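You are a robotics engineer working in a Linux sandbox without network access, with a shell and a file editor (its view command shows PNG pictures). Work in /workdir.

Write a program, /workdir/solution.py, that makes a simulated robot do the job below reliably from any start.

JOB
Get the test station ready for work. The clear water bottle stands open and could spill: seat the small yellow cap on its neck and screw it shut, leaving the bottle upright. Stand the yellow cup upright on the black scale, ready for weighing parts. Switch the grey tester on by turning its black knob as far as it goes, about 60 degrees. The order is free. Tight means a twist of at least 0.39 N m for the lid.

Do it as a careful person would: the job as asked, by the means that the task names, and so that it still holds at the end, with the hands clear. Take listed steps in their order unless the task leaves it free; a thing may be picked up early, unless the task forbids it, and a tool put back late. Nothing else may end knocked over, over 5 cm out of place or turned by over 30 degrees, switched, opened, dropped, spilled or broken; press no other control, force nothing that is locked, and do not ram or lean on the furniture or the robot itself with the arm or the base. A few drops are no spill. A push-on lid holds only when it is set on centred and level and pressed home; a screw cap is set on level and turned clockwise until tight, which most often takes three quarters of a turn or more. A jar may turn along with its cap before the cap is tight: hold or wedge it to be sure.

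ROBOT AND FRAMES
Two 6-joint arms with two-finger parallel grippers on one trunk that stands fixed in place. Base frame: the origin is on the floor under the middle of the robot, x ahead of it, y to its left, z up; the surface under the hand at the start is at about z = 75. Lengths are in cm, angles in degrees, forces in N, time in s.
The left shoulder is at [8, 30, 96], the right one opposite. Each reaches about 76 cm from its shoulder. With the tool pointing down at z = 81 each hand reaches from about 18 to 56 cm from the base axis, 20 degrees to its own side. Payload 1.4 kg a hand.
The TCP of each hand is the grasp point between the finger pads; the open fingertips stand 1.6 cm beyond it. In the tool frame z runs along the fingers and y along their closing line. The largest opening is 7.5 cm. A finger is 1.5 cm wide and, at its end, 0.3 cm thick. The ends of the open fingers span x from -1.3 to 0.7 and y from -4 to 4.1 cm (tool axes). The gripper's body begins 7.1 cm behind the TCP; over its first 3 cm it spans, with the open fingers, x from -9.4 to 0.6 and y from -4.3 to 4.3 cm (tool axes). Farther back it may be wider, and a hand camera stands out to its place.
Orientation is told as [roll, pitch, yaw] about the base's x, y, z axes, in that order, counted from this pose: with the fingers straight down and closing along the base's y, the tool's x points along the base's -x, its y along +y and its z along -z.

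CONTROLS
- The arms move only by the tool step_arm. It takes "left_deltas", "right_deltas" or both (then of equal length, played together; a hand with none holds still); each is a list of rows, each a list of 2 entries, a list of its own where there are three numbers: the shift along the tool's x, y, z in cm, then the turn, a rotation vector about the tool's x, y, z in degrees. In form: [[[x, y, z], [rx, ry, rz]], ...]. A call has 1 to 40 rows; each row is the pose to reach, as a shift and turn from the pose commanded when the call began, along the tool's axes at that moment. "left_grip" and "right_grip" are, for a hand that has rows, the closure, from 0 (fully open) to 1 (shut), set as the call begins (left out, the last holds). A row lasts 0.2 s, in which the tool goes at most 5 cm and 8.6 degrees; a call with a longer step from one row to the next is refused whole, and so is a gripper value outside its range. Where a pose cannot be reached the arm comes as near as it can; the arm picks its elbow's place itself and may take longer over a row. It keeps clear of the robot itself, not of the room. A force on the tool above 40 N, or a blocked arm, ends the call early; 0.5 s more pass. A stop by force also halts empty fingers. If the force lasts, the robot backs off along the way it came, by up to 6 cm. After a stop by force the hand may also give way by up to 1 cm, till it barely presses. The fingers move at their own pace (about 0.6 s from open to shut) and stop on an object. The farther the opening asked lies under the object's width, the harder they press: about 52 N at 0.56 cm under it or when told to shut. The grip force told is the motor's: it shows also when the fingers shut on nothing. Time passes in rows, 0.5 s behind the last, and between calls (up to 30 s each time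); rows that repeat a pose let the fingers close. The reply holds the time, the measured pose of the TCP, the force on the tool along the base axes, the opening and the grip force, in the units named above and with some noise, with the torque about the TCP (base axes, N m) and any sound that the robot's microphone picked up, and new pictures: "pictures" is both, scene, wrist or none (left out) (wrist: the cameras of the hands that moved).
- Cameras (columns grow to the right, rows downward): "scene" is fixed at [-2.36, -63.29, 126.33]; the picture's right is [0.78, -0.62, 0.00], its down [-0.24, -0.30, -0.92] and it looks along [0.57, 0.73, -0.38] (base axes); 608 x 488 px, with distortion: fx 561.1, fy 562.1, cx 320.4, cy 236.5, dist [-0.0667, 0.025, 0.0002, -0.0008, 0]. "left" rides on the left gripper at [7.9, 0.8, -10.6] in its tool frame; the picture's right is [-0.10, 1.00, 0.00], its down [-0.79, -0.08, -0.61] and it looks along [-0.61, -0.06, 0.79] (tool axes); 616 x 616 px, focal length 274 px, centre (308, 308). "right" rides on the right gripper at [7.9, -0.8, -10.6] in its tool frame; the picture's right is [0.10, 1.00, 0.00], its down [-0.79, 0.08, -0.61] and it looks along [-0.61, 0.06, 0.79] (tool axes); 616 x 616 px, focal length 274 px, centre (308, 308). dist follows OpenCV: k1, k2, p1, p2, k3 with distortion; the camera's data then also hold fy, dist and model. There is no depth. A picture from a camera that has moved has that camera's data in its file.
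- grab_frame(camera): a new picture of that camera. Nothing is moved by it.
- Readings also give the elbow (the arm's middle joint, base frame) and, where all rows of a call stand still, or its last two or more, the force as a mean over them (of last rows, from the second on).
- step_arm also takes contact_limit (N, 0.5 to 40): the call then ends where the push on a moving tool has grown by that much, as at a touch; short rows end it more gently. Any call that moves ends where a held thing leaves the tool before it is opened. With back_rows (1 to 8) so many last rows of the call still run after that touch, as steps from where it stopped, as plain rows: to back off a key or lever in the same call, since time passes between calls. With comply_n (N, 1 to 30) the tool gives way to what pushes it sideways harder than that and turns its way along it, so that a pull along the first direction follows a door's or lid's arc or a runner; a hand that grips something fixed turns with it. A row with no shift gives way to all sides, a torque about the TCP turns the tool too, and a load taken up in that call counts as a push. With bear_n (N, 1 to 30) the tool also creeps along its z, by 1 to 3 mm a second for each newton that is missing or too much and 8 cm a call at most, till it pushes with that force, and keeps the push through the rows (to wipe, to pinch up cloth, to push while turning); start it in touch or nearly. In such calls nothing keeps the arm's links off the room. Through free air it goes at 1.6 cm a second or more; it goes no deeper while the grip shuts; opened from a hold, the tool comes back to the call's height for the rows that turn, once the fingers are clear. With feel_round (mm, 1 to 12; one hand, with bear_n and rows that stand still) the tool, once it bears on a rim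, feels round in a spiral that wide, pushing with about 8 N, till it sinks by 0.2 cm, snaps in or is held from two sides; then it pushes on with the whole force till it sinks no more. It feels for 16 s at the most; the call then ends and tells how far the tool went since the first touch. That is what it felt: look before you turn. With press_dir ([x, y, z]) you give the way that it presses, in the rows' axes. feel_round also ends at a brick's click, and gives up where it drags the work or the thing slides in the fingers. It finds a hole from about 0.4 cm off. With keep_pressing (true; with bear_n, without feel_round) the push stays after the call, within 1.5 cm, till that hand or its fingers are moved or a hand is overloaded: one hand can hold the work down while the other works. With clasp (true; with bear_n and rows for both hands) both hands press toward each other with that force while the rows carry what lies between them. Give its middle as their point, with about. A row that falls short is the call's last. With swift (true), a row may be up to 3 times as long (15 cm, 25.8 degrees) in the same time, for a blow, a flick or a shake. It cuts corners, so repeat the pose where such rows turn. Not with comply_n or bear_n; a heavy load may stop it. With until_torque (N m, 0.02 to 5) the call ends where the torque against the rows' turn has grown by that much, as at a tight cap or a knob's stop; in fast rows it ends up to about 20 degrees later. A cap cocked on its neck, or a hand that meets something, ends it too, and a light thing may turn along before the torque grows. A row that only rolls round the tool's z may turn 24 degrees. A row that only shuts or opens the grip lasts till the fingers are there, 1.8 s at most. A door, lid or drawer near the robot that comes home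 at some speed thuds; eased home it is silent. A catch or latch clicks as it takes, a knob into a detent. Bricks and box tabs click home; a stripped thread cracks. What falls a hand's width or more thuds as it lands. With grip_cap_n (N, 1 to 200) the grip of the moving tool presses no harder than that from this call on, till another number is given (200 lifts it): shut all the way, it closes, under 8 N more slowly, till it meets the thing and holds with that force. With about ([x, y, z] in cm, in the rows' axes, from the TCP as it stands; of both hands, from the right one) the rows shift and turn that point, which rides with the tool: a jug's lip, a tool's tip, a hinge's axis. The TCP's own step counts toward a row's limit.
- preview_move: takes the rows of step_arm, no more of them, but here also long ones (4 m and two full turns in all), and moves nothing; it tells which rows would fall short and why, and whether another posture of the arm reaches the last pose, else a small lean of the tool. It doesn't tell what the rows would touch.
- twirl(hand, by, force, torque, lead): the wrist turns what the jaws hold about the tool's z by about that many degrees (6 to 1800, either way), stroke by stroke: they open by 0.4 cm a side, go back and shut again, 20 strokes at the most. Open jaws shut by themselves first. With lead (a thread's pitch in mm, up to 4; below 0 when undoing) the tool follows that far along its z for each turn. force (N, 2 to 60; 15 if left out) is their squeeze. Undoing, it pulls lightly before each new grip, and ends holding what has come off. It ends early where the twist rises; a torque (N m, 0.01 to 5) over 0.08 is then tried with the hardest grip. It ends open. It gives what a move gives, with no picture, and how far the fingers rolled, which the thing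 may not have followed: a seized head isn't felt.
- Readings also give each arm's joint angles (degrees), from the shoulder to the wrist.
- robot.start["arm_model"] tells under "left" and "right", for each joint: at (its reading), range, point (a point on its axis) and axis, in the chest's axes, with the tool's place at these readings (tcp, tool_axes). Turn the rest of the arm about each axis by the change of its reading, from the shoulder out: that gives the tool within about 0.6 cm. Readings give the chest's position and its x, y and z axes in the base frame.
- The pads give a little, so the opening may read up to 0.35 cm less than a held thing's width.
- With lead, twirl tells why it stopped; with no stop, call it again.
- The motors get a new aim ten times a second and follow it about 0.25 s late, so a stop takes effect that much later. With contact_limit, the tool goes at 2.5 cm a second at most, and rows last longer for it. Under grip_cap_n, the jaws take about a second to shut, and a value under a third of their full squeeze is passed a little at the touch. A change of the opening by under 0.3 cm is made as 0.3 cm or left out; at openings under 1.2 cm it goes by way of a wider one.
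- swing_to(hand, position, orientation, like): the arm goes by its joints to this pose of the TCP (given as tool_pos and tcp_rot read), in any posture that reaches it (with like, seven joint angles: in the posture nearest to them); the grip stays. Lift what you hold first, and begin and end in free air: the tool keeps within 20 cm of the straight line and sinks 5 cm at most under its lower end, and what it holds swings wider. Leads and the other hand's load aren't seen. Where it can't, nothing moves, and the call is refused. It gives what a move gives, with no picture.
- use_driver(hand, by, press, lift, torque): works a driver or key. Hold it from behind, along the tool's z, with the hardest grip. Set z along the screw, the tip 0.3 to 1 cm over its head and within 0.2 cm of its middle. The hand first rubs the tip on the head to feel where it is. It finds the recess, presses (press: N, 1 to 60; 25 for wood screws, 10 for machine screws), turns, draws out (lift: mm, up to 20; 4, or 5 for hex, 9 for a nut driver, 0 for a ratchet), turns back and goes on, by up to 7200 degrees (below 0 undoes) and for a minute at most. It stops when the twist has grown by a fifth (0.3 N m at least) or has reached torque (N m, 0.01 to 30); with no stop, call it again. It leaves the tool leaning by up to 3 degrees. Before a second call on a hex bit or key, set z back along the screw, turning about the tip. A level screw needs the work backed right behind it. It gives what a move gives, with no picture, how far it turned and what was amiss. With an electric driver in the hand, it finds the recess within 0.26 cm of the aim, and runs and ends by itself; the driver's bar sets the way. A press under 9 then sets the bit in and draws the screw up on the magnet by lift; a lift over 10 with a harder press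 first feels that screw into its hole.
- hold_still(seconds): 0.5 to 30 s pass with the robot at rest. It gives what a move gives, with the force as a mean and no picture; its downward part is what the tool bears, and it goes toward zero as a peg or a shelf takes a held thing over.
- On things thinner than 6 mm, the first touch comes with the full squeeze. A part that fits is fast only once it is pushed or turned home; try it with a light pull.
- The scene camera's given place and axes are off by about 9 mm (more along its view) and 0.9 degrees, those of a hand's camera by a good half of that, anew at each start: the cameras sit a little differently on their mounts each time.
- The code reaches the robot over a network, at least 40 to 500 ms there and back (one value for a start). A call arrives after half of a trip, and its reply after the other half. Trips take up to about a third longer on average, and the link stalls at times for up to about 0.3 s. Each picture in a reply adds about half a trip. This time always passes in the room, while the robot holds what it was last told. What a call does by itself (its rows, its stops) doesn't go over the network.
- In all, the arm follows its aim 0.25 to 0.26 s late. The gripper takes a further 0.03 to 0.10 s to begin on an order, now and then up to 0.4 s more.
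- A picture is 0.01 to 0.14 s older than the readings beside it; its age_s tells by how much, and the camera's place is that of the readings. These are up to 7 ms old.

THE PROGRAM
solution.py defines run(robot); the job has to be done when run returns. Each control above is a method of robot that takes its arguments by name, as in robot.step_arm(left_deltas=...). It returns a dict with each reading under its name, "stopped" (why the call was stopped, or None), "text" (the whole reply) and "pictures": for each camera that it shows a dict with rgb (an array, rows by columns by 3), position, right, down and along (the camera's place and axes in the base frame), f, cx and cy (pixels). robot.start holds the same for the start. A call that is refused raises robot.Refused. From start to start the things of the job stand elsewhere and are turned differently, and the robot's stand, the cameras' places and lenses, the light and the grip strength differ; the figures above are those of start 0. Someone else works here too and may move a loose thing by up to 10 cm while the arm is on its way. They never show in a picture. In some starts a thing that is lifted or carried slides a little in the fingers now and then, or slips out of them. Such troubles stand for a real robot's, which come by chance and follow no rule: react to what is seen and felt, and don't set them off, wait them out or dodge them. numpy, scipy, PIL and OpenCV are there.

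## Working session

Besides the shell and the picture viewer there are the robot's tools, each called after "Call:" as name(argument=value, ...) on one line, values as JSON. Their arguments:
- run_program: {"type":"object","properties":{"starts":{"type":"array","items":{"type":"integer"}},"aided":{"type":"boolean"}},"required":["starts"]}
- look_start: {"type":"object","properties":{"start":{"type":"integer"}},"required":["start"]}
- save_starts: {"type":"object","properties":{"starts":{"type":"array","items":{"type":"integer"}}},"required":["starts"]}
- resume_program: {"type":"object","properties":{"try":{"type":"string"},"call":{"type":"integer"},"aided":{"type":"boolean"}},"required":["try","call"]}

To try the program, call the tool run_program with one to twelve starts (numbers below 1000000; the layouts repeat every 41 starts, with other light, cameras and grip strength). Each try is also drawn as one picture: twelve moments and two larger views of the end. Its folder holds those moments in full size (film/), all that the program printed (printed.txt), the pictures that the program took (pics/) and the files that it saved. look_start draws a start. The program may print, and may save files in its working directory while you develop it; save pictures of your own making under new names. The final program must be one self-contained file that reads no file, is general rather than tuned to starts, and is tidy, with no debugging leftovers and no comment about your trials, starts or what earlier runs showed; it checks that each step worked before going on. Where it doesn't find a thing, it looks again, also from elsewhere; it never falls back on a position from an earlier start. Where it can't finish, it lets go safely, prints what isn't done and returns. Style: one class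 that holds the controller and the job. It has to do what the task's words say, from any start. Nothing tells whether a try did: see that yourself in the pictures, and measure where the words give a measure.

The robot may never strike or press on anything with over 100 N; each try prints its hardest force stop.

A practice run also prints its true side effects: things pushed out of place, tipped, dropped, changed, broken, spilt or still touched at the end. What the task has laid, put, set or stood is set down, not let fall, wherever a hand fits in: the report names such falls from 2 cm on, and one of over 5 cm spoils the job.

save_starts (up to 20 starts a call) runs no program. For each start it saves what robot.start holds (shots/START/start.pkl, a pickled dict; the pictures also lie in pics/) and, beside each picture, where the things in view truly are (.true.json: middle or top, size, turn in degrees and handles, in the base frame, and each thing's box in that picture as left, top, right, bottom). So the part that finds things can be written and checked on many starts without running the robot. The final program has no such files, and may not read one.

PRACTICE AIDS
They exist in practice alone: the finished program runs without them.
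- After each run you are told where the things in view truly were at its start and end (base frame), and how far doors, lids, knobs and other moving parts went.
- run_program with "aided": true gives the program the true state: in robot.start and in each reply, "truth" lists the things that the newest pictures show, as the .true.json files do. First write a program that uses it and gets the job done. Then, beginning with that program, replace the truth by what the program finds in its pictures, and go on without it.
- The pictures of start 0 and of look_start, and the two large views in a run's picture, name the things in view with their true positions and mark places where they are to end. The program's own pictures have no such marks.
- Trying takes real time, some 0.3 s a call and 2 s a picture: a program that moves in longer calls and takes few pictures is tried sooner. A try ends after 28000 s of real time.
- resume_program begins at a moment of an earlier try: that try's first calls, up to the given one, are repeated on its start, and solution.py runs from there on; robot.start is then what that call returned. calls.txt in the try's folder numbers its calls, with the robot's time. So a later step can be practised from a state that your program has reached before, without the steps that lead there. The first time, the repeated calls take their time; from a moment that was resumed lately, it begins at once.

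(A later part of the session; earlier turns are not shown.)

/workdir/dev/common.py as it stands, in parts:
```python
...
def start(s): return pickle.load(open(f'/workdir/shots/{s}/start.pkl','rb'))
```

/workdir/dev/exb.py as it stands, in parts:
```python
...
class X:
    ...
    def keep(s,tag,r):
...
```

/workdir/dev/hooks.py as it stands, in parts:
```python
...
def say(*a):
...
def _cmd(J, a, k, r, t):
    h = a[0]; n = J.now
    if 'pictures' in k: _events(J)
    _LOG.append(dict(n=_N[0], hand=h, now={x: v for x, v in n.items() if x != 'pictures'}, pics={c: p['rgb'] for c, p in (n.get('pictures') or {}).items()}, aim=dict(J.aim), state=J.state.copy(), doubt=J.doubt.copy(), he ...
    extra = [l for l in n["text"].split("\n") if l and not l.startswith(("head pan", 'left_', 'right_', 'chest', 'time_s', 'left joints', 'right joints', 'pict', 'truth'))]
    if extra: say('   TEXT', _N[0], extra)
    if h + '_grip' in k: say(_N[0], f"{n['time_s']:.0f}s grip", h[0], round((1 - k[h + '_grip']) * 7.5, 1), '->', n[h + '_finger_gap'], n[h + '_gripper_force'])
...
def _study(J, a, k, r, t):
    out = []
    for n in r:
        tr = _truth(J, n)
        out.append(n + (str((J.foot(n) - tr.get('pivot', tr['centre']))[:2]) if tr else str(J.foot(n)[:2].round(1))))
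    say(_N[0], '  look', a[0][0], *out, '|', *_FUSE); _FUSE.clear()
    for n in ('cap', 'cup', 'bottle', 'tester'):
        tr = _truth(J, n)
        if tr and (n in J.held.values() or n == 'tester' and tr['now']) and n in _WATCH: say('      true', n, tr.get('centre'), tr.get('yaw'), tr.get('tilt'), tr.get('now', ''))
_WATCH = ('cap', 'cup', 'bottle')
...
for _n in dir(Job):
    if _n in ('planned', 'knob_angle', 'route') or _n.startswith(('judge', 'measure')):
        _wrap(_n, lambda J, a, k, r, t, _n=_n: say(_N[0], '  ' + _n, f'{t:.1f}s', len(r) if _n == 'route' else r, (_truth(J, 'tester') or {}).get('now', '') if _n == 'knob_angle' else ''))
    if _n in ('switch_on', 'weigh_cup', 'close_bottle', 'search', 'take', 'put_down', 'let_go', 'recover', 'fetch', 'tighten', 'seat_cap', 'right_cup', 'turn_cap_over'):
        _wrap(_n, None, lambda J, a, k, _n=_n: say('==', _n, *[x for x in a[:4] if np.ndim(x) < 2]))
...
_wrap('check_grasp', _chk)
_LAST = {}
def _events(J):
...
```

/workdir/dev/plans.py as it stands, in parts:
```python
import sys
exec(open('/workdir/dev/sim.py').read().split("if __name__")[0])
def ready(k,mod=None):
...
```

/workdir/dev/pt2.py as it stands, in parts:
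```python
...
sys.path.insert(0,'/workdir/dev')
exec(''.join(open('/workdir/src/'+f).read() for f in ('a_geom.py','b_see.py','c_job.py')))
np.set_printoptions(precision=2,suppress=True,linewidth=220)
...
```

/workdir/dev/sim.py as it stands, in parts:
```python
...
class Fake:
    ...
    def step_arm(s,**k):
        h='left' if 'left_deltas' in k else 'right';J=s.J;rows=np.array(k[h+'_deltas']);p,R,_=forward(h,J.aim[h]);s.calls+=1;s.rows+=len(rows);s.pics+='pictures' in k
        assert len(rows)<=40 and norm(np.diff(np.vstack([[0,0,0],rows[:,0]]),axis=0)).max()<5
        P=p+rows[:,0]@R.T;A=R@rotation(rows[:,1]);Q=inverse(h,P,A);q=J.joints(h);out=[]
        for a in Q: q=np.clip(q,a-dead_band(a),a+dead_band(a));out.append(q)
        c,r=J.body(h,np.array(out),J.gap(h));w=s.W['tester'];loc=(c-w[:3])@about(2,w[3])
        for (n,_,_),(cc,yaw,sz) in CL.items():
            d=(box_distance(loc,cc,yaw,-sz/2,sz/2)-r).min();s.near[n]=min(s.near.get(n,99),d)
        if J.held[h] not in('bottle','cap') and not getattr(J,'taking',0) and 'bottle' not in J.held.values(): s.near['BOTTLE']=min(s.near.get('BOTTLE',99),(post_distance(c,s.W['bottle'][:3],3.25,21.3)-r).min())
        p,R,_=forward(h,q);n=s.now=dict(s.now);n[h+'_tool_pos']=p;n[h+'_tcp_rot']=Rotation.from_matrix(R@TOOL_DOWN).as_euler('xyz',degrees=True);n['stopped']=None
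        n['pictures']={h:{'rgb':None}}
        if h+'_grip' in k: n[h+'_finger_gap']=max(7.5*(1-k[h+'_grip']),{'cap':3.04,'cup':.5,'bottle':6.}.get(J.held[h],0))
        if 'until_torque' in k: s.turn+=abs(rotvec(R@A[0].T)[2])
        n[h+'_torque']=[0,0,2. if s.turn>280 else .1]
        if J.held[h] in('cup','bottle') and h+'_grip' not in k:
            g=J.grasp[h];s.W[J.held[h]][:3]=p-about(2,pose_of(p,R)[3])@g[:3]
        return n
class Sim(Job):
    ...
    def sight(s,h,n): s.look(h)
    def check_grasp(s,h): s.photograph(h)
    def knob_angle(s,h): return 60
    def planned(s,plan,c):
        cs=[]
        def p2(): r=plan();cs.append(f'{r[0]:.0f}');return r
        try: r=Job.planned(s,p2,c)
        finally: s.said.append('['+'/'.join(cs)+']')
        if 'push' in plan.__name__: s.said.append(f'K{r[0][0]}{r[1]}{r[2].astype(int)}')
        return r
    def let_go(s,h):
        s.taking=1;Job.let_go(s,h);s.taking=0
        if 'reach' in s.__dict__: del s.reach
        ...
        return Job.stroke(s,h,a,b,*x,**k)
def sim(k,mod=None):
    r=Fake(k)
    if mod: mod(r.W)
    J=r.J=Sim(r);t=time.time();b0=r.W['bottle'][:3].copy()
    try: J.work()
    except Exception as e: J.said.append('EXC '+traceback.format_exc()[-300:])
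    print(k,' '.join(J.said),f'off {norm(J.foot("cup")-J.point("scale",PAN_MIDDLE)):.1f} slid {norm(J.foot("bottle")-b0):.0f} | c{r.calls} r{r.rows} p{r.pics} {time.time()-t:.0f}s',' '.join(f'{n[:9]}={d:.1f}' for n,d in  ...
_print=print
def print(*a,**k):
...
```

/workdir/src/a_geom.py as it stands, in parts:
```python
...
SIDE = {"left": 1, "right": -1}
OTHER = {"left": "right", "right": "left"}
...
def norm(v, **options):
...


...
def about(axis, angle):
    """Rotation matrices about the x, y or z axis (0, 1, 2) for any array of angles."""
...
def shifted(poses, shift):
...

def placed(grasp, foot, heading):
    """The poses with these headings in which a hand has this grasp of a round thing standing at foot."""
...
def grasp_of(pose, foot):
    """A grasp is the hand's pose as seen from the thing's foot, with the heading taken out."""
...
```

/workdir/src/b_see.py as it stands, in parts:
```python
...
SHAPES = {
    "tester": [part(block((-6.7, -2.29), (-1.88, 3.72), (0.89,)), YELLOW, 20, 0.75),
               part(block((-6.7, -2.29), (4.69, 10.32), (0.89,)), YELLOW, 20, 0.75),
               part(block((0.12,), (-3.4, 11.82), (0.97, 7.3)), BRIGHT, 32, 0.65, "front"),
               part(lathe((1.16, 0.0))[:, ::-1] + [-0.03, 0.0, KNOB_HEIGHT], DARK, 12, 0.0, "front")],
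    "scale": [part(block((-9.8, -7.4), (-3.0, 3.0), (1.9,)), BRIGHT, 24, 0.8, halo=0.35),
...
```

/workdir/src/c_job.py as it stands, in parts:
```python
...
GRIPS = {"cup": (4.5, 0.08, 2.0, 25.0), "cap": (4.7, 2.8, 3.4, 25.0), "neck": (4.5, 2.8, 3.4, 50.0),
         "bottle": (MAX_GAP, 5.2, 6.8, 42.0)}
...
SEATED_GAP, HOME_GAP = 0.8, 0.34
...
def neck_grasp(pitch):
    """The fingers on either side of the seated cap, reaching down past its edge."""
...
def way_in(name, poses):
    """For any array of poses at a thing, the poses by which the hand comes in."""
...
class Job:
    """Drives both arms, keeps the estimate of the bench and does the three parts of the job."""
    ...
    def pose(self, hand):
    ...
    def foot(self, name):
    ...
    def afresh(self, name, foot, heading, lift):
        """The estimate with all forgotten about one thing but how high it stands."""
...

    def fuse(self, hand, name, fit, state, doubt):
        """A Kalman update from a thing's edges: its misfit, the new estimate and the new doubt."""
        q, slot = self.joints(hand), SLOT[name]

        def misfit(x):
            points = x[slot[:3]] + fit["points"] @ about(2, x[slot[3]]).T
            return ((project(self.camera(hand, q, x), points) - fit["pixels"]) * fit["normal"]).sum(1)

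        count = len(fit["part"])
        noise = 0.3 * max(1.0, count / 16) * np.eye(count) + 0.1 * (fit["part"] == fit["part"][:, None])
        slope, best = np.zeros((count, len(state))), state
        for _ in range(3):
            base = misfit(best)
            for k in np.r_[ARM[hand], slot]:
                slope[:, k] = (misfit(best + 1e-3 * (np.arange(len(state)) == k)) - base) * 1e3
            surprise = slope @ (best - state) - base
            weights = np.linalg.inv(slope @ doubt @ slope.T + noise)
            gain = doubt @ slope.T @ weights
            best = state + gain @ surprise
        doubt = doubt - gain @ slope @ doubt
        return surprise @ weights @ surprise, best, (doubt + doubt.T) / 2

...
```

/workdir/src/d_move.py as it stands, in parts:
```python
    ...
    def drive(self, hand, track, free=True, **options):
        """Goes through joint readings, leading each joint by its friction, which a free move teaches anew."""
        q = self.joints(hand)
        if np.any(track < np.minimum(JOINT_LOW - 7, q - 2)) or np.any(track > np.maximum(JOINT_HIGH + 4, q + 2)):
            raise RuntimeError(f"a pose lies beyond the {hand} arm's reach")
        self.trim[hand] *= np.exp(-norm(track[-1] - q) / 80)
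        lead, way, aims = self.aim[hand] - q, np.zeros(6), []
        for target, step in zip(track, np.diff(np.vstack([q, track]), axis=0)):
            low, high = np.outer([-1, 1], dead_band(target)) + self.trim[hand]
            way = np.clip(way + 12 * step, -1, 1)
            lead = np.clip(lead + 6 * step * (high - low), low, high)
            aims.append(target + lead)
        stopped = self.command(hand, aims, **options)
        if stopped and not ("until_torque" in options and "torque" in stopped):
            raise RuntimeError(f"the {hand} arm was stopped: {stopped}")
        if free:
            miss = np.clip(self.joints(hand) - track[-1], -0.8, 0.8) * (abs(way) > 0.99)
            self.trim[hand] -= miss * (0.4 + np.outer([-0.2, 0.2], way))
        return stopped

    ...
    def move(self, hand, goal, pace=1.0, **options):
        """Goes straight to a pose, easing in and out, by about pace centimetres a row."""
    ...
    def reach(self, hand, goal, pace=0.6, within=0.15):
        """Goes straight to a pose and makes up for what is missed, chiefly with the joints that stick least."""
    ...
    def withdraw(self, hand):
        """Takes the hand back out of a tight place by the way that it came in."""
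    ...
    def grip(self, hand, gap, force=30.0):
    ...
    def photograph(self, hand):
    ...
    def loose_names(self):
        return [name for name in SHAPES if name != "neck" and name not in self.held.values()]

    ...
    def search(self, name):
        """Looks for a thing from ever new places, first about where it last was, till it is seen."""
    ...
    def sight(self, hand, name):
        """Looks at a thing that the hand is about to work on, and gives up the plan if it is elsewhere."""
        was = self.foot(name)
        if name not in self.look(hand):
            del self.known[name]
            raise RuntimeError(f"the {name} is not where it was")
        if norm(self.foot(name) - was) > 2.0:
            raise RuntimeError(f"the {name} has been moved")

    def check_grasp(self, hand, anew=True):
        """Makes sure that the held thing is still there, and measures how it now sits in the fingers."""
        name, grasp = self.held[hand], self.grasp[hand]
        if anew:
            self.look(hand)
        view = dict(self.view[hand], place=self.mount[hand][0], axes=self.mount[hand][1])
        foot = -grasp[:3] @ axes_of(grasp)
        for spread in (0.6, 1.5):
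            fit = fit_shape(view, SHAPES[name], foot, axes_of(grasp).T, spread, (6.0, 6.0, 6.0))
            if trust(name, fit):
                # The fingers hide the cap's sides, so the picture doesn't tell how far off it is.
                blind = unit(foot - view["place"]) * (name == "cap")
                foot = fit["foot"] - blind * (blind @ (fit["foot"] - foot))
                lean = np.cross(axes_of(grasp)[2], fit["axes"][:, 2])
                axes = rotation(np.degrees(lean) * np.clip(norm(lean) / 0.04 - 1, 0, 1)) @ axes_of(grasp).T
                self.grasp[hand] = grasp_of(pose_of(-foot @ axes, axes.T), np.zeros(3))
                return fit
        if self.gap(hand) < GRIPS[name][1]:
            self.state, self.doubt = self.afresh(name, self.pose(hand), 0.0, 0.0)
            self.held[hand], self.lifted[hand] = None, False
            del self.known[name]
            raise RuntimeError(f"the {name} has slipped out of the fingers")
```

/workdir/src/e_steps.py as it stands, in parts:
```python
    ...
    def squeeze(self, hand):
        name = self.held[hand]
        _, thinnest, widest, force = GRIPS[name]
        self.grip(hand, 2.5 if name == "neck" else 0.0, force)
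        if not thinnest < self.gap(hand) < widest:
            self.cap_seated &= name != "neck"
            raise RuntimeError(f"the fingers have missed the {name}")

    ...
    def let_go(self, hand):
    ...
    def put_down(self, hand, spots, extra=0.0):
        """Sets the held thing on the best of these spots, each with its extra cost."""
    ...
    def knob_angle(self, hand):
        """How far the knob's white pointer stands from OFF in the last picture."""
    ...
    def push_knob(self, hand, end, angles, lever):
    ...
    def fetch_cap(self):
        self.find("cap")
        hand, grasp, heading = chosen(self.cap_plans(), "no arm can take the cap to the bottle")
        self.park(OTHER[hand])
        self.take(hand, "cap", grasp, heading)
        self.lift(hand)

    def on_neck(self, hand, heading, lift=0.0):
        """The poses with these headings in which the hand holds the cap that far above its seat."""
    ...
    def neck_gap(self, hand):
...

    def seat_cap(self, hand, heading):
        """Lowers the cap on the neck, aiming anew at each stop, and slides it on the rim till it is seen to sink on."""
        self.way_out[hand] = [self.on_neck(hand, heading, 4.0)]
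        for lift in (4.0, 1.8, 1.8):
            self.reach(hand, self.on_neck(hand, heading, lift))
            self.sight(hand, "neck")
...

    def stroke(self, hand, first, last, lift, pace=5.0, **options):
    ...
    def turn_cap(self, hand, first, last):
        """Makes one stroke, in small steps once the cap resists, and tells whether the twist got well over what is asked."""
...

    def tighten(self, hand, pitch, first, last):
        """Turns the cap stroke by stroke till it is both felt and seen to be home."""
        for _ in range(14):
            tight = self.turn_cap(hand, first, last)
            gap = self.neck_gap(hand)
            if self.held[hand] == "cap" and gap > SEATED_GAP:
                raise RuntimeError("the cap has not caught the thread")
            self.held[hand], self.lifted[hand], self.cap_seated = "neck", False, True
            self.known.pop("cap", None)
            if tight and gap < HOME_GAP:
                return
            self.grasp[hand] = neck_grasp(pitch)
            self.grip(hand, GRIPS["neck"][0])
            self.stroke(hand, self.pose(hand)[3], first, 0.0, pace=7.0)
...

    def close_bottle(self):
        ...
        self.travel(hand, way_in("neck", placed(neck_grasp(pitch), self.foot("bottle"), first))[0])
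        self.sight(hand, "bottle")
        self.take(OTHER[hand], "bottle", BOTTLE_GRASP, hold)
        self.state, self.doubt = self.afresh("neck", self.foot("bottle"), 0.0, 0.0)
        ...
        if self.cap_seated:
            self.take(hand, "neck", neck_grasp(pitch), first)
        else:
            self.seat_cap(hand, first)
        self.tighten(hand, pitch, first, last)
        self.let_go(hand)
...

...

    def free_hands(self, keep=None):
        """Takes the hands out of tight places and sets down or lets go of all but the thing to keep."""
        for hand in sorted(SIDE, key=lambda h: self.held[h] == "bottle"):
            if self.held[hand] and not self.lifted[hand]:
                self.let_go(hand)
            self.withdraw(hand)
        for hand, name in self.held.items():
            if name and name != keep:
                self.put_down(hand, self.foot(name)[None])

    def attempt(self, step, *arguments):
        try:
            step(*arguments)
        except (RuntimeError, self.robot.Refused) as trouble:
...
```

```bash
cd /workdir && cat > dev/sub.py <<'EOF'
E,C,D,B,A=['/workdir/src/'+x for x in('e_steps.py','c_job.py','d_move.py','b_see.py','a_geom.py')]
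def sub(f,a,b):
    s=open(f).read(); assert s.count(a)==1,(f,s.count(a),a); open(f,'w').write(s.replace(a,b))
def method(f,name,new):
    """replace a whole method or function"""
    import re
    s=open(f).read(); m=re.search(r'^( *)def '+name+r'\(.*?(?=^\1def |^\1# |^def |^class |\Z)',s,re.S|re.M); assert m,name
    old=m.group(0); tail=old[len(old.rstrip('\n')):]
    open(f,'w').write(s[:m.start()]+(new.strip('\n')+tail if new else '')+s[m.end():])
EOF
python3 - <<'EOF'
exec(open('/workdir/dev/sub.py').read())
sub(D,'"torque" in stopped','"torque grew" in stopped')
method(E,'seat_cap','''
    def check_seat(self, hand):
        self.cap_seated = self.neck_gap(hand) < SEATED_GAP
        self.lifted[hand] = not self.cap_seated
        return self.cap_seated

    def seat_cap(self, hand, first, last):
        """Lowers the cap on the neck, slides it on the rim till it is seen to sink on, and starts the thread."""
        self.way_out[hand] = [self.on_neck(hand, first, 4.0)]
        for lift in (4.0, 1.8, 1.8):
            self.reach(hand, self.on_neck(hand, first, lift))
            self.sight(hand, "neck")
            self.check_grasp(hand, anew=False)
        self.reach(hand, self.on_neck(hand, first, 1.0), 0.3, 0.12)
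        for ahead in (-0.3, -0.9, 0.3, 0.8, -1.4):
            slide = about(2, first) @ [ahead, 0.0, 0.0]
            self.move(hand, shifted(self.on_neck(hand, first, -0.5), slide), 0.25, free=False)
            if self.check_seat(hand):
                self.way_out[hand] = [self.on_neck(hand, last, 4.0)]
                self.stroke(hand, first, last, -0.7, free=False, until_torque=0.6)
                break
        if not self.check_seat(hand):
            raise RuntimeError("the cap does not sink on the neck")
''')
method(E,'tighten','''
    def tighten(self, hand, pitch, first, last):
        """Takes a deep hold of the cap and turns it, again and again, till it is both felt and seen to be home."""
        self.held[hand], self.grasp[hand] = "neck", neck_grasp(pitch)
        for _ in range(12):
            self.grip(hand, GRIPS["neck"][0])
            self.stroke(hand, self.pose(hand)[3], first, 0.0, pace=7.0)
            self.reach(hand, self.on_neck(hand, first), within=0.3)
            self.squeeze(hand)
            if self.turn_cap(hand, first, last) and self.neck_gap(hand) < HOME_GAP:
                return
        raise RuntimeError("the cap does not get tight")
''')
sub(E,'''        self.sight(hand, "bottle")
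        self.take(OTHER''','''        self.take(OTHER''')
sub(E,'''            self.take(hand, "neck", neck_grasp(pitch), first)
        else:
            self.seat_cap(hand, first)
''','''            self.come_in(hand, "neck", neck_grasp(pitch), first)
        else:
            self.seat_cap(hand, first, last)
''')
method(E,'take','''
    def come_in(self, hand, name, grasp, heading):
        """Brings the open fingers round a thing, looking at it from each stop of the way."""
        self.grip(hand, GRIPS[name][0])
        for k, go in enumerate((self.travel, self.reach)):
            go(hand, way_in(name, placed(grasp, self.foot(name), heading))[k])
            self.sight(hand, name)
        self.way_out[hand] = [self.pose(hand)]
        self.reach(hand, placed(grasp, self.foot(name), heading))

    def take(self, hand, name, grasp, heading):
        self.come_in(hand, name, grasp, heading)
        self.grasp[hand], self.held[hand] = grasp_of(self.pose(hand), self.foot(name)), name
        self.squeeze(hand)
''')
method(E,'free_hands','''
    def free_hands(self, keep=None):
        """Takes the hands out of tight places and sets down or lets go of all but the thing to keep."""
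        for hand in sorted(SIDE, key=lambda h: self.held[h] == "bottle"):
            if self.held[hand] and not self.lifted[hand]:
                self.let_go(hand)
            self.withdraw(hand)
        for hand, name in self.held.items():
            if name:
                self.check_grasp(hand)
                if name != keep:
                    self.put_down(hand, self.foot(name)[None])
''')
sub(E,'''        self.take(hand, "cap", grasp, heading)
        self.lift(hand)
''','''        self.take(hand, "cap", grasp, heading)
        self.lift(hand)
''')
sub(E,'''            self.cap_seated &= name != "neck"
            raise''','''            if name == "neck":
                self.cap_seated = False
                self.forget("cap", self.foot("neck"))
            raise''')
sub(C,'''    def fuse(self''','''    def forget(self, name, near):
        """Gives up a thing's place; a search for it will begin near the given one."""
        self.state, self.doubt = self.afresh(name, near, 0.0, 0.0)
        self.known.pop(name, None)

    def fuse(self''')
sub(D,'''            self.state, self.doubt = self.afresh(name, self.pose(hand), 0.0, 0.0)
            self.held[hand], self.lifted[hand] = None, False
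            del self.known[name]
''','''            self.forget(name, self.pose(hand))
            self.held[hand], self.lifted[hand] = None, False
''')
sub(D,'''            del self.known[name]
''','''            self.forget(name, was)
''')
sub(D,'''        return [name for name in SHAPES if name != "neck" and name not in self.held.values()]''',
'''        away = ["neck", *self.held.values()] + ["cap"] * self.cap_seated
        return [name for name in SHAPES if name not in away]''')
H='/workdir/dev/hooks.py'
sub(H,'''("head pan", ''','''("head pan", "stops so far", ''')
sub(H,"('planned', 'knob_angle', 'route')","('neck_gap', 'knob_angle', 'route', 'turn_cap')")
sub(H,"'recover', 'fetch',","'push_knob', 'fetch_cap',")
sub(H,"_LAST = {}","""_chosen = chosen
def chosen(plans, c):
    plans = list(plans); say('  plan', c[:30], round(min([p[0] for p in plans] + [np.inf]), 1), end := ''); r = _chosen(plans, c); say('      ', *[np.round(x, 1) if not isinstance(x, str) else x for x in r]); return r
_LAST = {}""")
sub(H,"if tr and (n in J.held.values() or","if tr and (n in J.held.values() or n == 'cap' and J.cap_seated or")
S='/workdir/dev/sim.py'
s=open(S).read()
i=s.index("    def planned(s");j=s.index("    def let_go(s,h)")
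s=s[:i]+"    def neck_gap(s,h): s.photograph(h);return .2\n    def push_knob(s,h,e,a,l): s.said.append(f'K{h[0]}{e}{a.astype(int)}');s.knob=60;Job.push_knob(s,h,e,a,l)\n"+s[j:]
s=s.replace("def check_grasp(s,h): s.photograph(h)","def check_grasp(s,h,anew=True): anew and s.photograph(h)").replace("def knob_angle(s,h): return 60","knob=0\n    def knob_angle(s,h): return s.knob")
s=s.replace("{'cap':3.04,","{'neck':3.04,'cap':3.04,").replace("not in('bottle','cap') and","not in('bottle','cap','neck') and")
s=s.replace("def sim(k,mod=None):","_chosen=chosen;COST=[]\ndef chosen(p,c):\n    p=list(p);COST.append(round(min([x[0] for x in p]+[999])));return _chosen(p,c)\ndef sim(k,mod=None):\n    COST.clear()").replace("print(k,' '.join(J.said),","print(k,COST,' '.join(J.said),").replace(" slid {norm(J.foot(\"bottle\")-b0):.0f}","")
open(S,'w').write(s)
EOF
./build.sh; export OMP_NUM_THREADS=1; (python3 dev/sim.py $(seq 0 20) > /tmp/s1.txt 2>&1 &  python3 dev/sim.py $(seq 21 40) > /tmp/s2.txt 2>&1; wait); cat /tmp/s1.txt /tmp/s2.txt | cut -c1-230
```

```text
1362 dev/prog.py
0 [9, 0, 3, 3, 9, 5] Kr-1[ 68  57 -85] cup:r p35 h38 s1 cap:l p52 h-72 bottle:r p85 h36 tw 5..-60 off 0.0 | c95 r687 p22 6s 
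1 [10, 0, 3, 3, 7, 3] Kr-1[ 68  57 -85] cup:r p35 h44 s1 cap:l p42 h-83 bottle:r p85 h29 tw 3..-62 off 0.0 | c96 r696 p22 6s 
2 [8, 0, 3, 3, 5, 3] Kr-1[32 55 85] cup:r p35 h46 s-1 cap:l p42 h-42 bottle:r p85 h53 tw -0..-65 off 0.0 | c93 r638 p22 6s 
3 [6, 0, 3, 3, 5, 3] Kr-1[27 60 75] cup:r p35 h23 s1 cap:l p42 h-48 bottle:r p85 h62 tw 10..-55 off 0.0 | c92 r629 p22 6s 
4 [10, 0, 3, 3, 8, 3] Kr-1[ 73  52 -85] cup:r p35 h34 s1 cap:l p48 h-83 bottle:r p85 h36 tw 5..-60 off 0.0 | c97 r683 p22 7s 
5 [10, 0, 3, 3, 6, 4] Kr-1[ 73  62 -85] cup:r p35 h37 s-1 cap:l p48 h-15 bottle:r p85 h33 tw 4..-61 off 0.0 | c94 r678 p22 6s 
6 [7, 0, 3, 3, 5, 3] Kr-1[32 60 75] cup:r p35 h39 s-1 cap:l p42 h-30 bottle:r p85 h66 tw 12..-53 off 0.0 | c93 r635 p22 6s 
7 [8, 1, 3, 3, 5, 3] Kr-1[32 55 75] cup:r p35 h31 s-1 cap:l p42 h-15 bottle:r p85 h73 tw 18..-47 off 0.0 | c93 r621 p22 6s 
8 [7, 0, 3, 3, 19, 5] Kr-1[32 60 75] cup:r p45 h35 s-1 cap:l p52 h-75 bottle:r p85 h42 tw -13..-78 off 0.0 | c93 r642 p22 6s BOTTLE=2.7
9 [10, 0, 3, 3, 4, 3] Kr-1[ 78  57 -85] cup:r p35 h29 s-1 cap:l p42 h-9 bottle:r p85 h62 tw 9..-56 off 0.0 | c96 r672 p22 7s 
10 [6, 1, 3, 3, 5, 3] Kl1[-32  65 -75] cup:r p62 h14 s1 cap:l p42 h-2 bottle:r p85 h77 tw 25..-40 off 0.0 | c92 r640 p22 5s 
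11 [9, 1, 3, 3, 9, 5] Kr-1[ 68  52 -85] cup:r p45 h23 s-1 cap:l p52 h-86 bottle:r p85 h51 tw -11..-76 off 0.0 | c93 r667 p22 6s 
12 [9, 0, 3, 3, 9, 3] Kr-1[ 73  57 -85] cup:r p35 h32 s1 cap:l p48 h-72 bottle:r p85 h39 tw 8..-57 off 0.0 | c95 r676 p22 6s 
13 [6, 0, 3, 3, 6, 3] Kr-1[27 60 75] cup:r p35 h48 s1 cap:l p42 h-63 bottle:r p85 h49 tw -5..-70 off 0.0 | c93 r653 p22 6s 
14 [7, 1, 3, 3, 6, 3] Kr-1[32 60 75] cup:r p45 h28 s-1 cap:l p42 h-48 bottle:r p85 h42 tw -11..-76 off 0.0 | c93 r624 p22 6s 
15 [6, 1, 3, 3, 6, 3] Kr-1[27 60 75] cup:r p45 h44 s1 cap:l p42 h-50 bottle:r p85 h67 tw 15..-50 off 0.0 | c94 r651 p22 7s 
16 [5, 0, 3, 3, 17, 5] Kr-1[22 60 75] cup:r p35 h59 s-1 cap:l p52 h58 bottle:r p85 h50 tw -8..-73 off 0.0 | c95 r660 p22 6s BOTTLE=2.7
17 [5, 0, 3, 3, 15, 3] Kr-1[22 60 75] cup:r p35 h49 s-1 cap:l p42 h55 bottle:r p85 h51 tw -2..-67 off 0.0 | c95 r642 p22 6s BOTTLE=1.9
18 [10, 1, 3, 3, 4, 3] Kr-1[ 73  57 -85] cup:r p35 h45 s1 cap:l p42 h-21 bottle:r p85 h54 tw 1..-64 off 0.0 | c97 r691 p22 7s 
19 [10, 0, 3, 3, 7, 3] Kr-1[ 73  57 -85] cup:r p35 h33 s1 cap:l p48 h-72 bottle:r p85 h36 tw 8..-57 off 0.0 | c96 r691 p22 6s 
20 [9, 1, 3, 3, 5, 3] Kr-1[ 78  57 -85] cup:r p35 h55 s1 cap:l p42 h-33 bottle:r p85 h26 tw -11..-76 off 0.0 | c97 r713 p22 6s 
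21 [6, 0, 3, 3, 24, 3] Kr-1[27 60 75] cup:r p35 h28 s-1 cap:l p42 h-69 bottle:r p85 h46 tw -9..-74 off 0.0 | c92 r632 p22 6s BOTTLE=2.2
22 [7, 0, 3, 3, 6, 3] Kr-1[27 50 75] cup:r p35 h22 s-1 cap:l p42 h-49 bottle:r p85 h63 tw 8..-57 off 0.0 | c92 r612 p22 7s 
23 [9, 0, 3, 3, 8, 3] Kr-1[ 73  57 -85] cup:r p35 h40 s-1 cap:l p48 h-72 bottle:r p85 h38 tw 8..-57 off 0.0 | c92 r686 p22 5s 
24 [5, 1, 3, 3, 5, 3] Kr-1[22 60 75] cup:r p25 h20 s-1 cap:r p42 h55 bottle:l p85 h-59 tw 62..-3 off 0.0 | c94 r640 p22 6s 
25 [6, 0, 3, 3, 10, 3] Kr-1[22 60 75] cup:r p35 h27 s1 cap:l p42 h-67 bottle:r p85 h27 tw -16..-81 off 0.0 | c93 r633 p22 7s 
26 [7, 0, 3, 3, 29, 3] Kr-1[32 65 75] cup:r p35 h23 s1 cap:l p48 h39 bottle:r p85 h45 tw 18..-47 off 0.0 | c94 r641 p22 6s BOTTLE=1.2
27 [7, 0, 3, 3, 18, 5] Kr-1[32 60 75] cup:r p35 h38 s1 cap:l p52 h-75 bottle:r p85 h41 tw -14..-79 off 0.0 | c92 r644 p22 6s BOTTLE=2.7
28 [10, 0, 3, 3, 4, 3] Kr-1[ 78  57 -85] cup:r p35 h44 s1 cap:l p42 h-15 bottle:r p85 h17 tw -5..-70 off 0.0 | c97 r692 p22 7s 
29 [5, 1, 3, 3, 6, 4] Kl1[-22  65 -85] cup:r p55 h30 s1 cap:l p42 h-28 bottle:r p85 h104 tw -40..-105 off 0.0 | c94 r660 p22 5s 
30 [7, 0, 3, 3, 39, 5] Kr-1[32 55 85] cup:r p35 h31 s1 cap:l p52 h-75 bottle:r p85 h43 tw -11..-76 off 0.0 | c96 r651 p22 6s BOTTLE=0.5
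31 [6, 0, 3, 3, 6, 3] Kr-1[22 55 75] cup:r p35 h26 s-1 cap:l p42 h-67 bottle:r p85 h71 tw 18..-47 off 0.0 | c93 r627 p22 6s 
32 [6, 0, 3, 3, 27, 3] Kr-1[27 60 75] cup:r p35 h37 s1 cap:l p48 h54 bottle:r p85 h49 tw 2..-63 off 0.0 | c95 r653 p22 6s BOTTLE=1.6
33 [5, 3, 4, 4, 5, 3] Kl1[-22  65 -85] cup:r p62 h58 s-1 cap:r p42 h33 bottle:l p85 h-85 tw 101..36 off 0.0 | c92 r652 p22 6s 
34 [5, 8, 9, 9, 6, 4] Kl1[-17  65 -85] cup:r p74 h18 s-1 cap:r p48 h21 bottle:l p85 h-84 tw 105..40 off 2.5 | c91 r644 p22 4s 
35 [6, 0, 3, 3, 13, 3] Kr-1[27 60 75] cup:r p35 h24 s-1 cap:l p48 h54 bottle:r p85 h51 tw -3..-68 off 0.0 | c94 r643 p22 6s 
36 [6, 0, 3, 3, 13, 5] Kr-1[27 60 75] cup:r p35 h32 s1 cap:l p52 h-72 bottle:r p85 h43 tw -19..-84 off 0.0 | c93 r641 p22 6s 
37 [10, 0, 3, 3, 5, 3] Kr-1[ 78  57 -85] cup:r p35 h45 s-1 cap:l p42 h-9 bottle:r p85 h68 tw 17..-48 off 0.0 | c100 r731 p22 7s 
38 [6, 0, 3, 3, 5, 4] Kr-1[27 60 75] cup:r p35 h37 s-1 cap:l p42 h-22 bottle:r p85 h77 tw -38..-103 off 0.0 | c92 r634 p22 5s 
39 [6, 1, 3, 3, 5, 3] Kr-1[27 60 75] cup:r p35 h29 s-1 cap:l p42 h-21 bottle:r p85 h76 tw 24..-41 off 0.0 | c93 r631 p22 6s 
40 [6, 0, 3, 3, 5, 3] Kr-1[32 60 75] cup:r p35 h46 s-1 cap:l p42 h-21 bottle:r p85 h75 tw 24..-41 off 0.0 | c92 r631 p22 5s 
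```

Call:
run_program(starts=[205,235,231,234], aided=true)

```text
start 205: the program ran to its end; ended at 359 s after 147 calls; force stops 0; side effects: none; picture: runs/026_start205/film.png
truly, at the start (base frame, cm): plastic cup middle [36.9, -5.9, 80.0], turned -5.0 degrees; bench scale pan top [62.8, -23.2, 76.8], turned -135.0 degrees; tester power knob middle [74.2, -6.6, 79.0], turned to 0.0 degrees (shut 0.0, open 60.0); water bottle middle [60.7, 9.7, 85.6], turned -34.0 degrees; rubber stamp middle [43.8, -39.6, 78.9], turned -125.0 degrees; batch card middle [33.9, -32.5, 75.1], turned -131.0 degrees; marker pen middle [49.5, -32.5, 75.9], turned -50.0 degrees; test switch lever middle [42.5, -21.2, 75.3], turned to -0.0 degrees (shut 0.0, open 16.0); test switch middle [43.5, -20.2, 75.3], turned -135.0 degrees; sponge middle [38.2, -49.5, 76.6]; ink pad middle [25.3, -42.6, 75.8], turned -135.0 degrees; bench scale middle [61.5, -21.9, 75.9], turned -135.0 degrees; switch wire middle [54.2, -10.7, 75.1]; lid middle [62.9, 20.5, 75.6], turned -135.0 degrees; switch wire middle [52.9, -9.4, 75.1]; parts bin middle [61.9, -53.4, 81.2], turned -135.0 degrees
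truly, at the end (base frame, cm): plastic cup middle [63.3, -23.4, 81.8], turned -47.0 degrees; bench scale pan top [62.8, -23.2, 76.8], turned -135.0 degrees; tester power knob middle [74.2, -6.6, 79.0], turned to 60.0 degrees (shut 0.0, open 60.0); water bottle middle [60.8, 9.8, 85.6], turned -39.0 degrees; lid middle [60.8, 9.8, 96.0], turned 26.0 degrees; plug block middle [78.1, 12.1, 75.7], turned -136.0 degrees; test switch middle [43.5, -20.2, 75.3], turned -135.0 degrees; bench scale middle [61.5, -21.9, 75.9], turned -135.0 degrees; plug block middle [81.0, 9.9, 75.4], turned -131.0 degrees; plug block middle [83.6, 6.6, 75.4], turned -136.0 degrees; black wire middle [83.8, 16.8, 75.3]; plug block middle [86.6, 4.2, 75.4], turned -131.0 degrees; red wire middle [85.2, 15.8, 75.3]; switch wire middle [74.9, 34.4, 75.1]; black wire middle [89.5, 11.1, 75.3]; red wire middle [90.9, 10.1, 75.3]
truly, parts that move: tester power knob turns from 0 (shut) to 60 (open) degrees: 0 at the start, 0 to 60 on the way, 60 at the end; test switch lever turns from 0 (shut) to 16 (open) degrees: -0 at the start, -0 to -0 on the way, -0 at the end; bench scale tare button slides from 0 (shut) to 2 (open) mm: -0 at the start, -0 to -0 on the way, -0 at the end
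ottle")
    ~~~~~~~~~~^^^^^^^^^^^^^^^^^^^^^^^
  File "solution.py", line 1012, in sight
    if name not in self.look(hand):
                   ~~~~~~~~~^^^^^^
  File "solution.py", line 954, in look
    return self.study(hand, self.photograph(hand), self.loose_names() + names)
                                                   ~~~~~~~~~~~~~~~~^^
  File "solution.py", line 949, in loose_names
    away = ["neck", *self.held.values()] + ["cap"] * self.cap_seated
                                           ~~~~~~~~^~~~~~~~~~~~~~~~~
TypeError: can't multiply sequence by non-int of type 'numpy.bool'

start 235: the program ran to its end; ended at 207 s after 92 calls; force stops 0; side effects: none; picture: runs/026_start235/film.png
truly, at the start (base frame, cm): plastic cup middle [45.6, -6.0, 80.0], turned -57.0 degrees; bench scale pan top [62.8, -23.2, 76.8], turned -135.0 degrees; tester power knob middle [74.2, -6.6, 79.0], turned to 0.0 degrees (shut 0.0, open 60.0); water bottle middle [55.6, 16.2, 85.6], turned 55.0 degrees; batch card middle [33.9, -32.5, 75.1], turned -131.0 degrees; rubber stamp middle [43.8, -39.6, 78.9], turned -125.0 degrees; test switch lever middle [42.5, -21.2, 75.3], turned to -0.0 degrees (shut 0.0, open 16.0); marker pen middle [49.5, -32.5, 75.9], turned -50.0 degrees; test switch middle [43.5, -20.2, 75.3], turned -135.0 degrees; bench scale tare button middle [51.5, -19.7, 76.9], slid to -0.0 (shut 0.0, open 0.2); sponge middle [38.2, -49.5, 76.6]; ink pad middle [25.3, -42.6, 75.8], turned -135.0 degrees; bench scale middle [61.5, -21.9, 75.9], turned -135.0 degrees; switch wire middle [54.2, -10.7, 75.1]; switch wire middle [52.9, -9.4, 75.1]; lid middle [62.9, 20.5, 75.6], turned -135.0 degrees
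truly, at the end (base frame, cm): plastic cup middle [63.4, -23.1, 81.8], turned -82.0 degrees; bench scale pan top [62.8, -23.2, 76.8], turned -135.0 degrees; tester power knob middle [74.2, -6.6, 79.0], turned to 60.0 degrees (shut 0.0, open 60.0); water bottle middle [55.6, 16.2, 85.6], turned 55.0 degrees; ink pad middle [25.3, -42.6, 75.8], turned -135.0 degrees; batch card middle [33.9, -32.5, 75.1], turned -131.0 degrees; rubber stamp middle [43.8, -39.6, 78.9], turned -125.0 degrees; sponge middle [38.2, -49.5, 76.6]; pliers middle [24.0, -54.0, 75.8], turned -40.0 degrees; marker pen middle [49.5, -32.5, 75.9], turned -50.0 degrees; test switch lever middle [42.5, -21.2, 75.3], turned to -0.0 degrees (shut 0.0, open 16.0); test switch middle [43.5, -20.2, 75.3], turned -135.0 degrees; bench scale tare button middle [51.5, -19.7, 76.9], slid to -0.0 (shut 0.0, open 0.2); parts bin middle [49.1, -66.1, 81.2], turned -135.0 degrees; parts bin middle [61.9, -53.4, 81.2], turned -135.0 degrees
truly, parts that move: tester power knob turns from 0 (shut) to 60 (open) degrees: 0 at the start, 0 to 60 on the way, 60 at the end; test switch lever turns from 0 (shut) to 16 (open) degrees: -0 at the start, -0 to -0 on the way, -0 at the end; bench scale tare button slides from 0 (shut) to 2 (open) mm: -0 at the start, -0 to -0 on the way, -0 at the end
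Trouble: no arm can take the cap to the bottle.
Trouble: no arm can take the cap to the bottle.
Trouble: no arm can take the cap to the bottle.
Trouble: no arm can take the cap to the bottle.
Trouble: no arm can take the cap to the bottle.
Trouble: no arm can take the cap to the bottle.
Trouble: no arm can take the cap to the bottle.
Trouble: no arm can take the cap to the bottle.
Not done: the bottle is not shut.

start 231: the program ran to its end; ended at 477 s after 176 calls; force stops 0; side effects: none; picture: runs/026_start231/film.png
truly, at the start (base frame, cm): plastic cup middle [39.6, -16.0, 80.0], turned 170.0 degrees; bench scale pan top [66.3, -26.7, 76.8], turned -135.0 degrees; tester power knob middle [77.7, -10.1, 79.0], turned to 0.0 degrees (shut 0.0, open 60.0); water bottle middle [58.5, 23.3, 85.6], turned 79.0 degrees; batch card middle [37.5, -36.1, 75.1], turned -131.0 degrees; test switch lever middle [46.0, -24.7, 75.3], turned to -0.0 degrees (shut 0.0, open 16.0); test switch middle [47.0, -23.7, 75.3], turned -135.0 degrees; rubber stamp middle [47.4, -43.1, 78.9], turned -125.0 degrees; marker pen middle [53.0, -36.1, 75.9], turned -50.0 degrees; bench scale tare button middle [55.1, -23.3, 76.9], slid to -0.0 (shut 0.0, open 0.2); ink pad middle [28.8, -46.1, 75.8], turned -135.0 degrees; sponge middle [41.7, -53.0, 76.6]; switch wire middle [56.4, -12.9, 75.1]; switch wire middle [57.8, -14.2, 75.1]; bench scale middle [65.1, -25.5, 75.9], turned -135.0 degrees; lid middle [66.5, 17.0, 75.6], turned -135.0 degrees
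truly, at the end (base frame, cm): plastic cup middle [67.0, -26.6, 81.8], turned 159.0 degrees; bench scale pan top [66.3, -26.7, 76.8], turned -135.0 degrees; tester power knob middle [77.7, -10.1, 79.0], turned to 60.0 degrees (shut 0.0, open 60.0); water bottle middle [58.5, 23.3, 85.6], turned 79.0 degrees; ink pad middle [28.8, -46.1, 75.8], turned -135.0 degrees; batch card middle [37.5, -36.1, 75.1], turned -131.0 degrees; rubber stamp middle [47.4, -43.1, 78.9], turned -125.0 degrees; sponge middle [41.7, -53.0, 76.6]; pliers middle [27.5, -57.6, 75.8], turned -40.0 degrees; test switch lever middle [46.0, -24.7, 75.3], turned to -0.0 degrees (shut 0.0, open 16.0); test switch middle [47.0, -23.7, 75.3], turned -135.0 degrees; marker pen middle [53.0, -36.1, 75.9], turned -50.0 degrees; bench scale tare button middle [55.1, -23.3, 76.9], slid to -0.0 (shut 0.0, open 0.2)
truly, parts that move: tester power knob turns from 0 (shut) to 60 (open) degrees: 0 at the start, 0 to 60 on the way, 60 at the end; test switch lever turns from 0 (shut) to 16 (open) degrees: -0 at the start, -0 to -0 on the way, -0 at the end; bench scale tare button slides from 0 (shut) to 2 (open) mm: -0 at the start, -0 to -0 on the way, -0 at the end; top bench pedestal drawer slides from 0 (shut) to 455 (open) mm: 0 at the start, 0 to 0 on the way, 0 at the end; tenth switch lever turns from 0 (shut) to 16 (open) degrees: -0 at the start, -0 to -0 on the way, -0 at the end; first switch lever turns from 0 (shut) to 16 (open) degrees: -0 at the start, -0 to -0 on the way, -0 at the end
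Trouble: the bottle has been moved.
Trouble: the bottle is not where it was.
Trouble: the bottle is not where it was.
Trouble: the bottle has been moved.
Trouble: the bottle is not where it was.
Trouble: the bottle has been moved.
Trouble: the bottle is not where it was.
Trouble: the bottle has been moved.
Not done: the bottle is not shut.

start 234: the program ran to its end; ended at 822 s after 384 calls; force stops 0; side effects: none; picture: runs/026_start234/film.png
truly, at the start (base frame, cm): plastic cup middle [40.2, -10.5, 80.0], turned -134.0 degrees; bench scale pan top [65.8, 3.0, 76.8], turned -90.0 degrees; tester power knob middle [62.1, 22.8, 79.0], turned to 0.0 degrees (shut 0.0, open 60.0); water bottle middle [24.3, 14.4, 85.6], turned 91.0 degrees; lid middle [35.0, 34.0, 75.6], turned -90.0 degrees; thin wire end middle [34.7, 39.8, 75.1], turned -79.0 degrees; ink pad middle [53.0, -37.2, 75.8], turned -90.0 degrees; batch card middle [52.0, -24.0, 75.1], turned -86.0 degrees; plug block middle [51.7, 38.8, 75.7], turned -91.0 degrees; plug block middle [55.3, 39.3, 75.4], turned -86.0 degrees; black wire middle [52.4, 46.1, 75.3]; plug block middle [59.4, 38.8, 75.4], turned -91.0 degrees; red wire middle [54.1, 46.4, 75.3]; test switch lever middle [50.0, -9.9, 75.3], turned to -0.0 degrees (shut 0.0, open 16.0); switch wire middle [33.6, 52.3, 75.1]; test switch middle [50.0, -8.5, 75.3], turned -90.0 degrees
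truly, at the end (base frame, cm): plastic cup middle [66.4, 3.3, 81.8], turned -136.0 degrees; bench scale pan top [65.8, 3.0, 76.8], turned -90.0 degrees; tester power knob middle [62.1, 22.8, 79.0], turned to 1.3 degrees (shut 0.0, open 60.0); water bottle middle [24.3, 14.4, 85.6], turned 91.0 degrees; lid middle [34.8, 34.1, 75.6], turned -27.0 degrees; switch wire middle [33.6, 52.3, 75.1]; micro switch middle [30.0, 58.5, 75.3], turned -90.0 degrees; ink pad middle [53.0, -37.2, 75.8], turned -90.0 degrees; micro switch middle [36.1, 58.2, 75.4], turned -91.0 degrees; plug block middle [51.7, 38.8, 75.7], turned -91.0 degrees; black wire middle [52.4, 46.1, 75.3]; plug block middle [55.3, 39.3, 75.4], turned -86.0 degrees; red wire middle [54.1, 46.4, 75.3]; batch card middle [52.0, -24.0, 75.1], turned -86.0 degrees; ferrite core middle [53.1, 54.0, 75.7], turned -87.0 degrees; rear wire end of the test switch middle [51.8, 19.8, 75.1], turned 86.0 degrees
truly, parts that move: tester power knob turns from 0 (shut) to 60 (open) degrees: 0 at the start, 0 to 2.3 on the way, 1.3 at the end; test switch lever turns from 0 (shut) to 16 (open) degrees: -0 at the start, -0 to -0 on the way, -0 at the end; first switch lever turns from 0 (shut) to 16 (open) degrees: -0 at the start, -0 to -0 on the way, -0 at the end; bench scale tare button slides from 0 (shut) to 2 (open) mm: -0 at the start, -0 to -0 on the way, -0 at the end; tenth switch lever turns from 0 (shut) to 16 (open) degrees: -0 at the start, -0 to -0 on the way, -0 at the end
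Trouble: the knob does not go to its stop.
Trouble: the knob does not go to its stop.
Trouble: the knob does not go to its stop.
Trouble: the knob does not go to its stop.
Trouble: the bottle has been moved.
Trouble: the bottle has been moved.
Trouble: the bottle is not within reach of both arms.
Trouble: the bottle is not within reach of both arms.
Trouble: the knob does not go to its stop.
Trouble: the knob does not go to its stop.
Trouble: the knob does not go to its stop.
Trouble: the knob does not go to its stop.
Trouble: no arm can take the cap to the bottle.
Trouble: no arm can take the cap to the bottle.
Trouble: no arm can take the cap to the bottle.
Trouble: no arm can take the cap to the bottle.
Not done: the tester is not on; the bottle is not shut.
```

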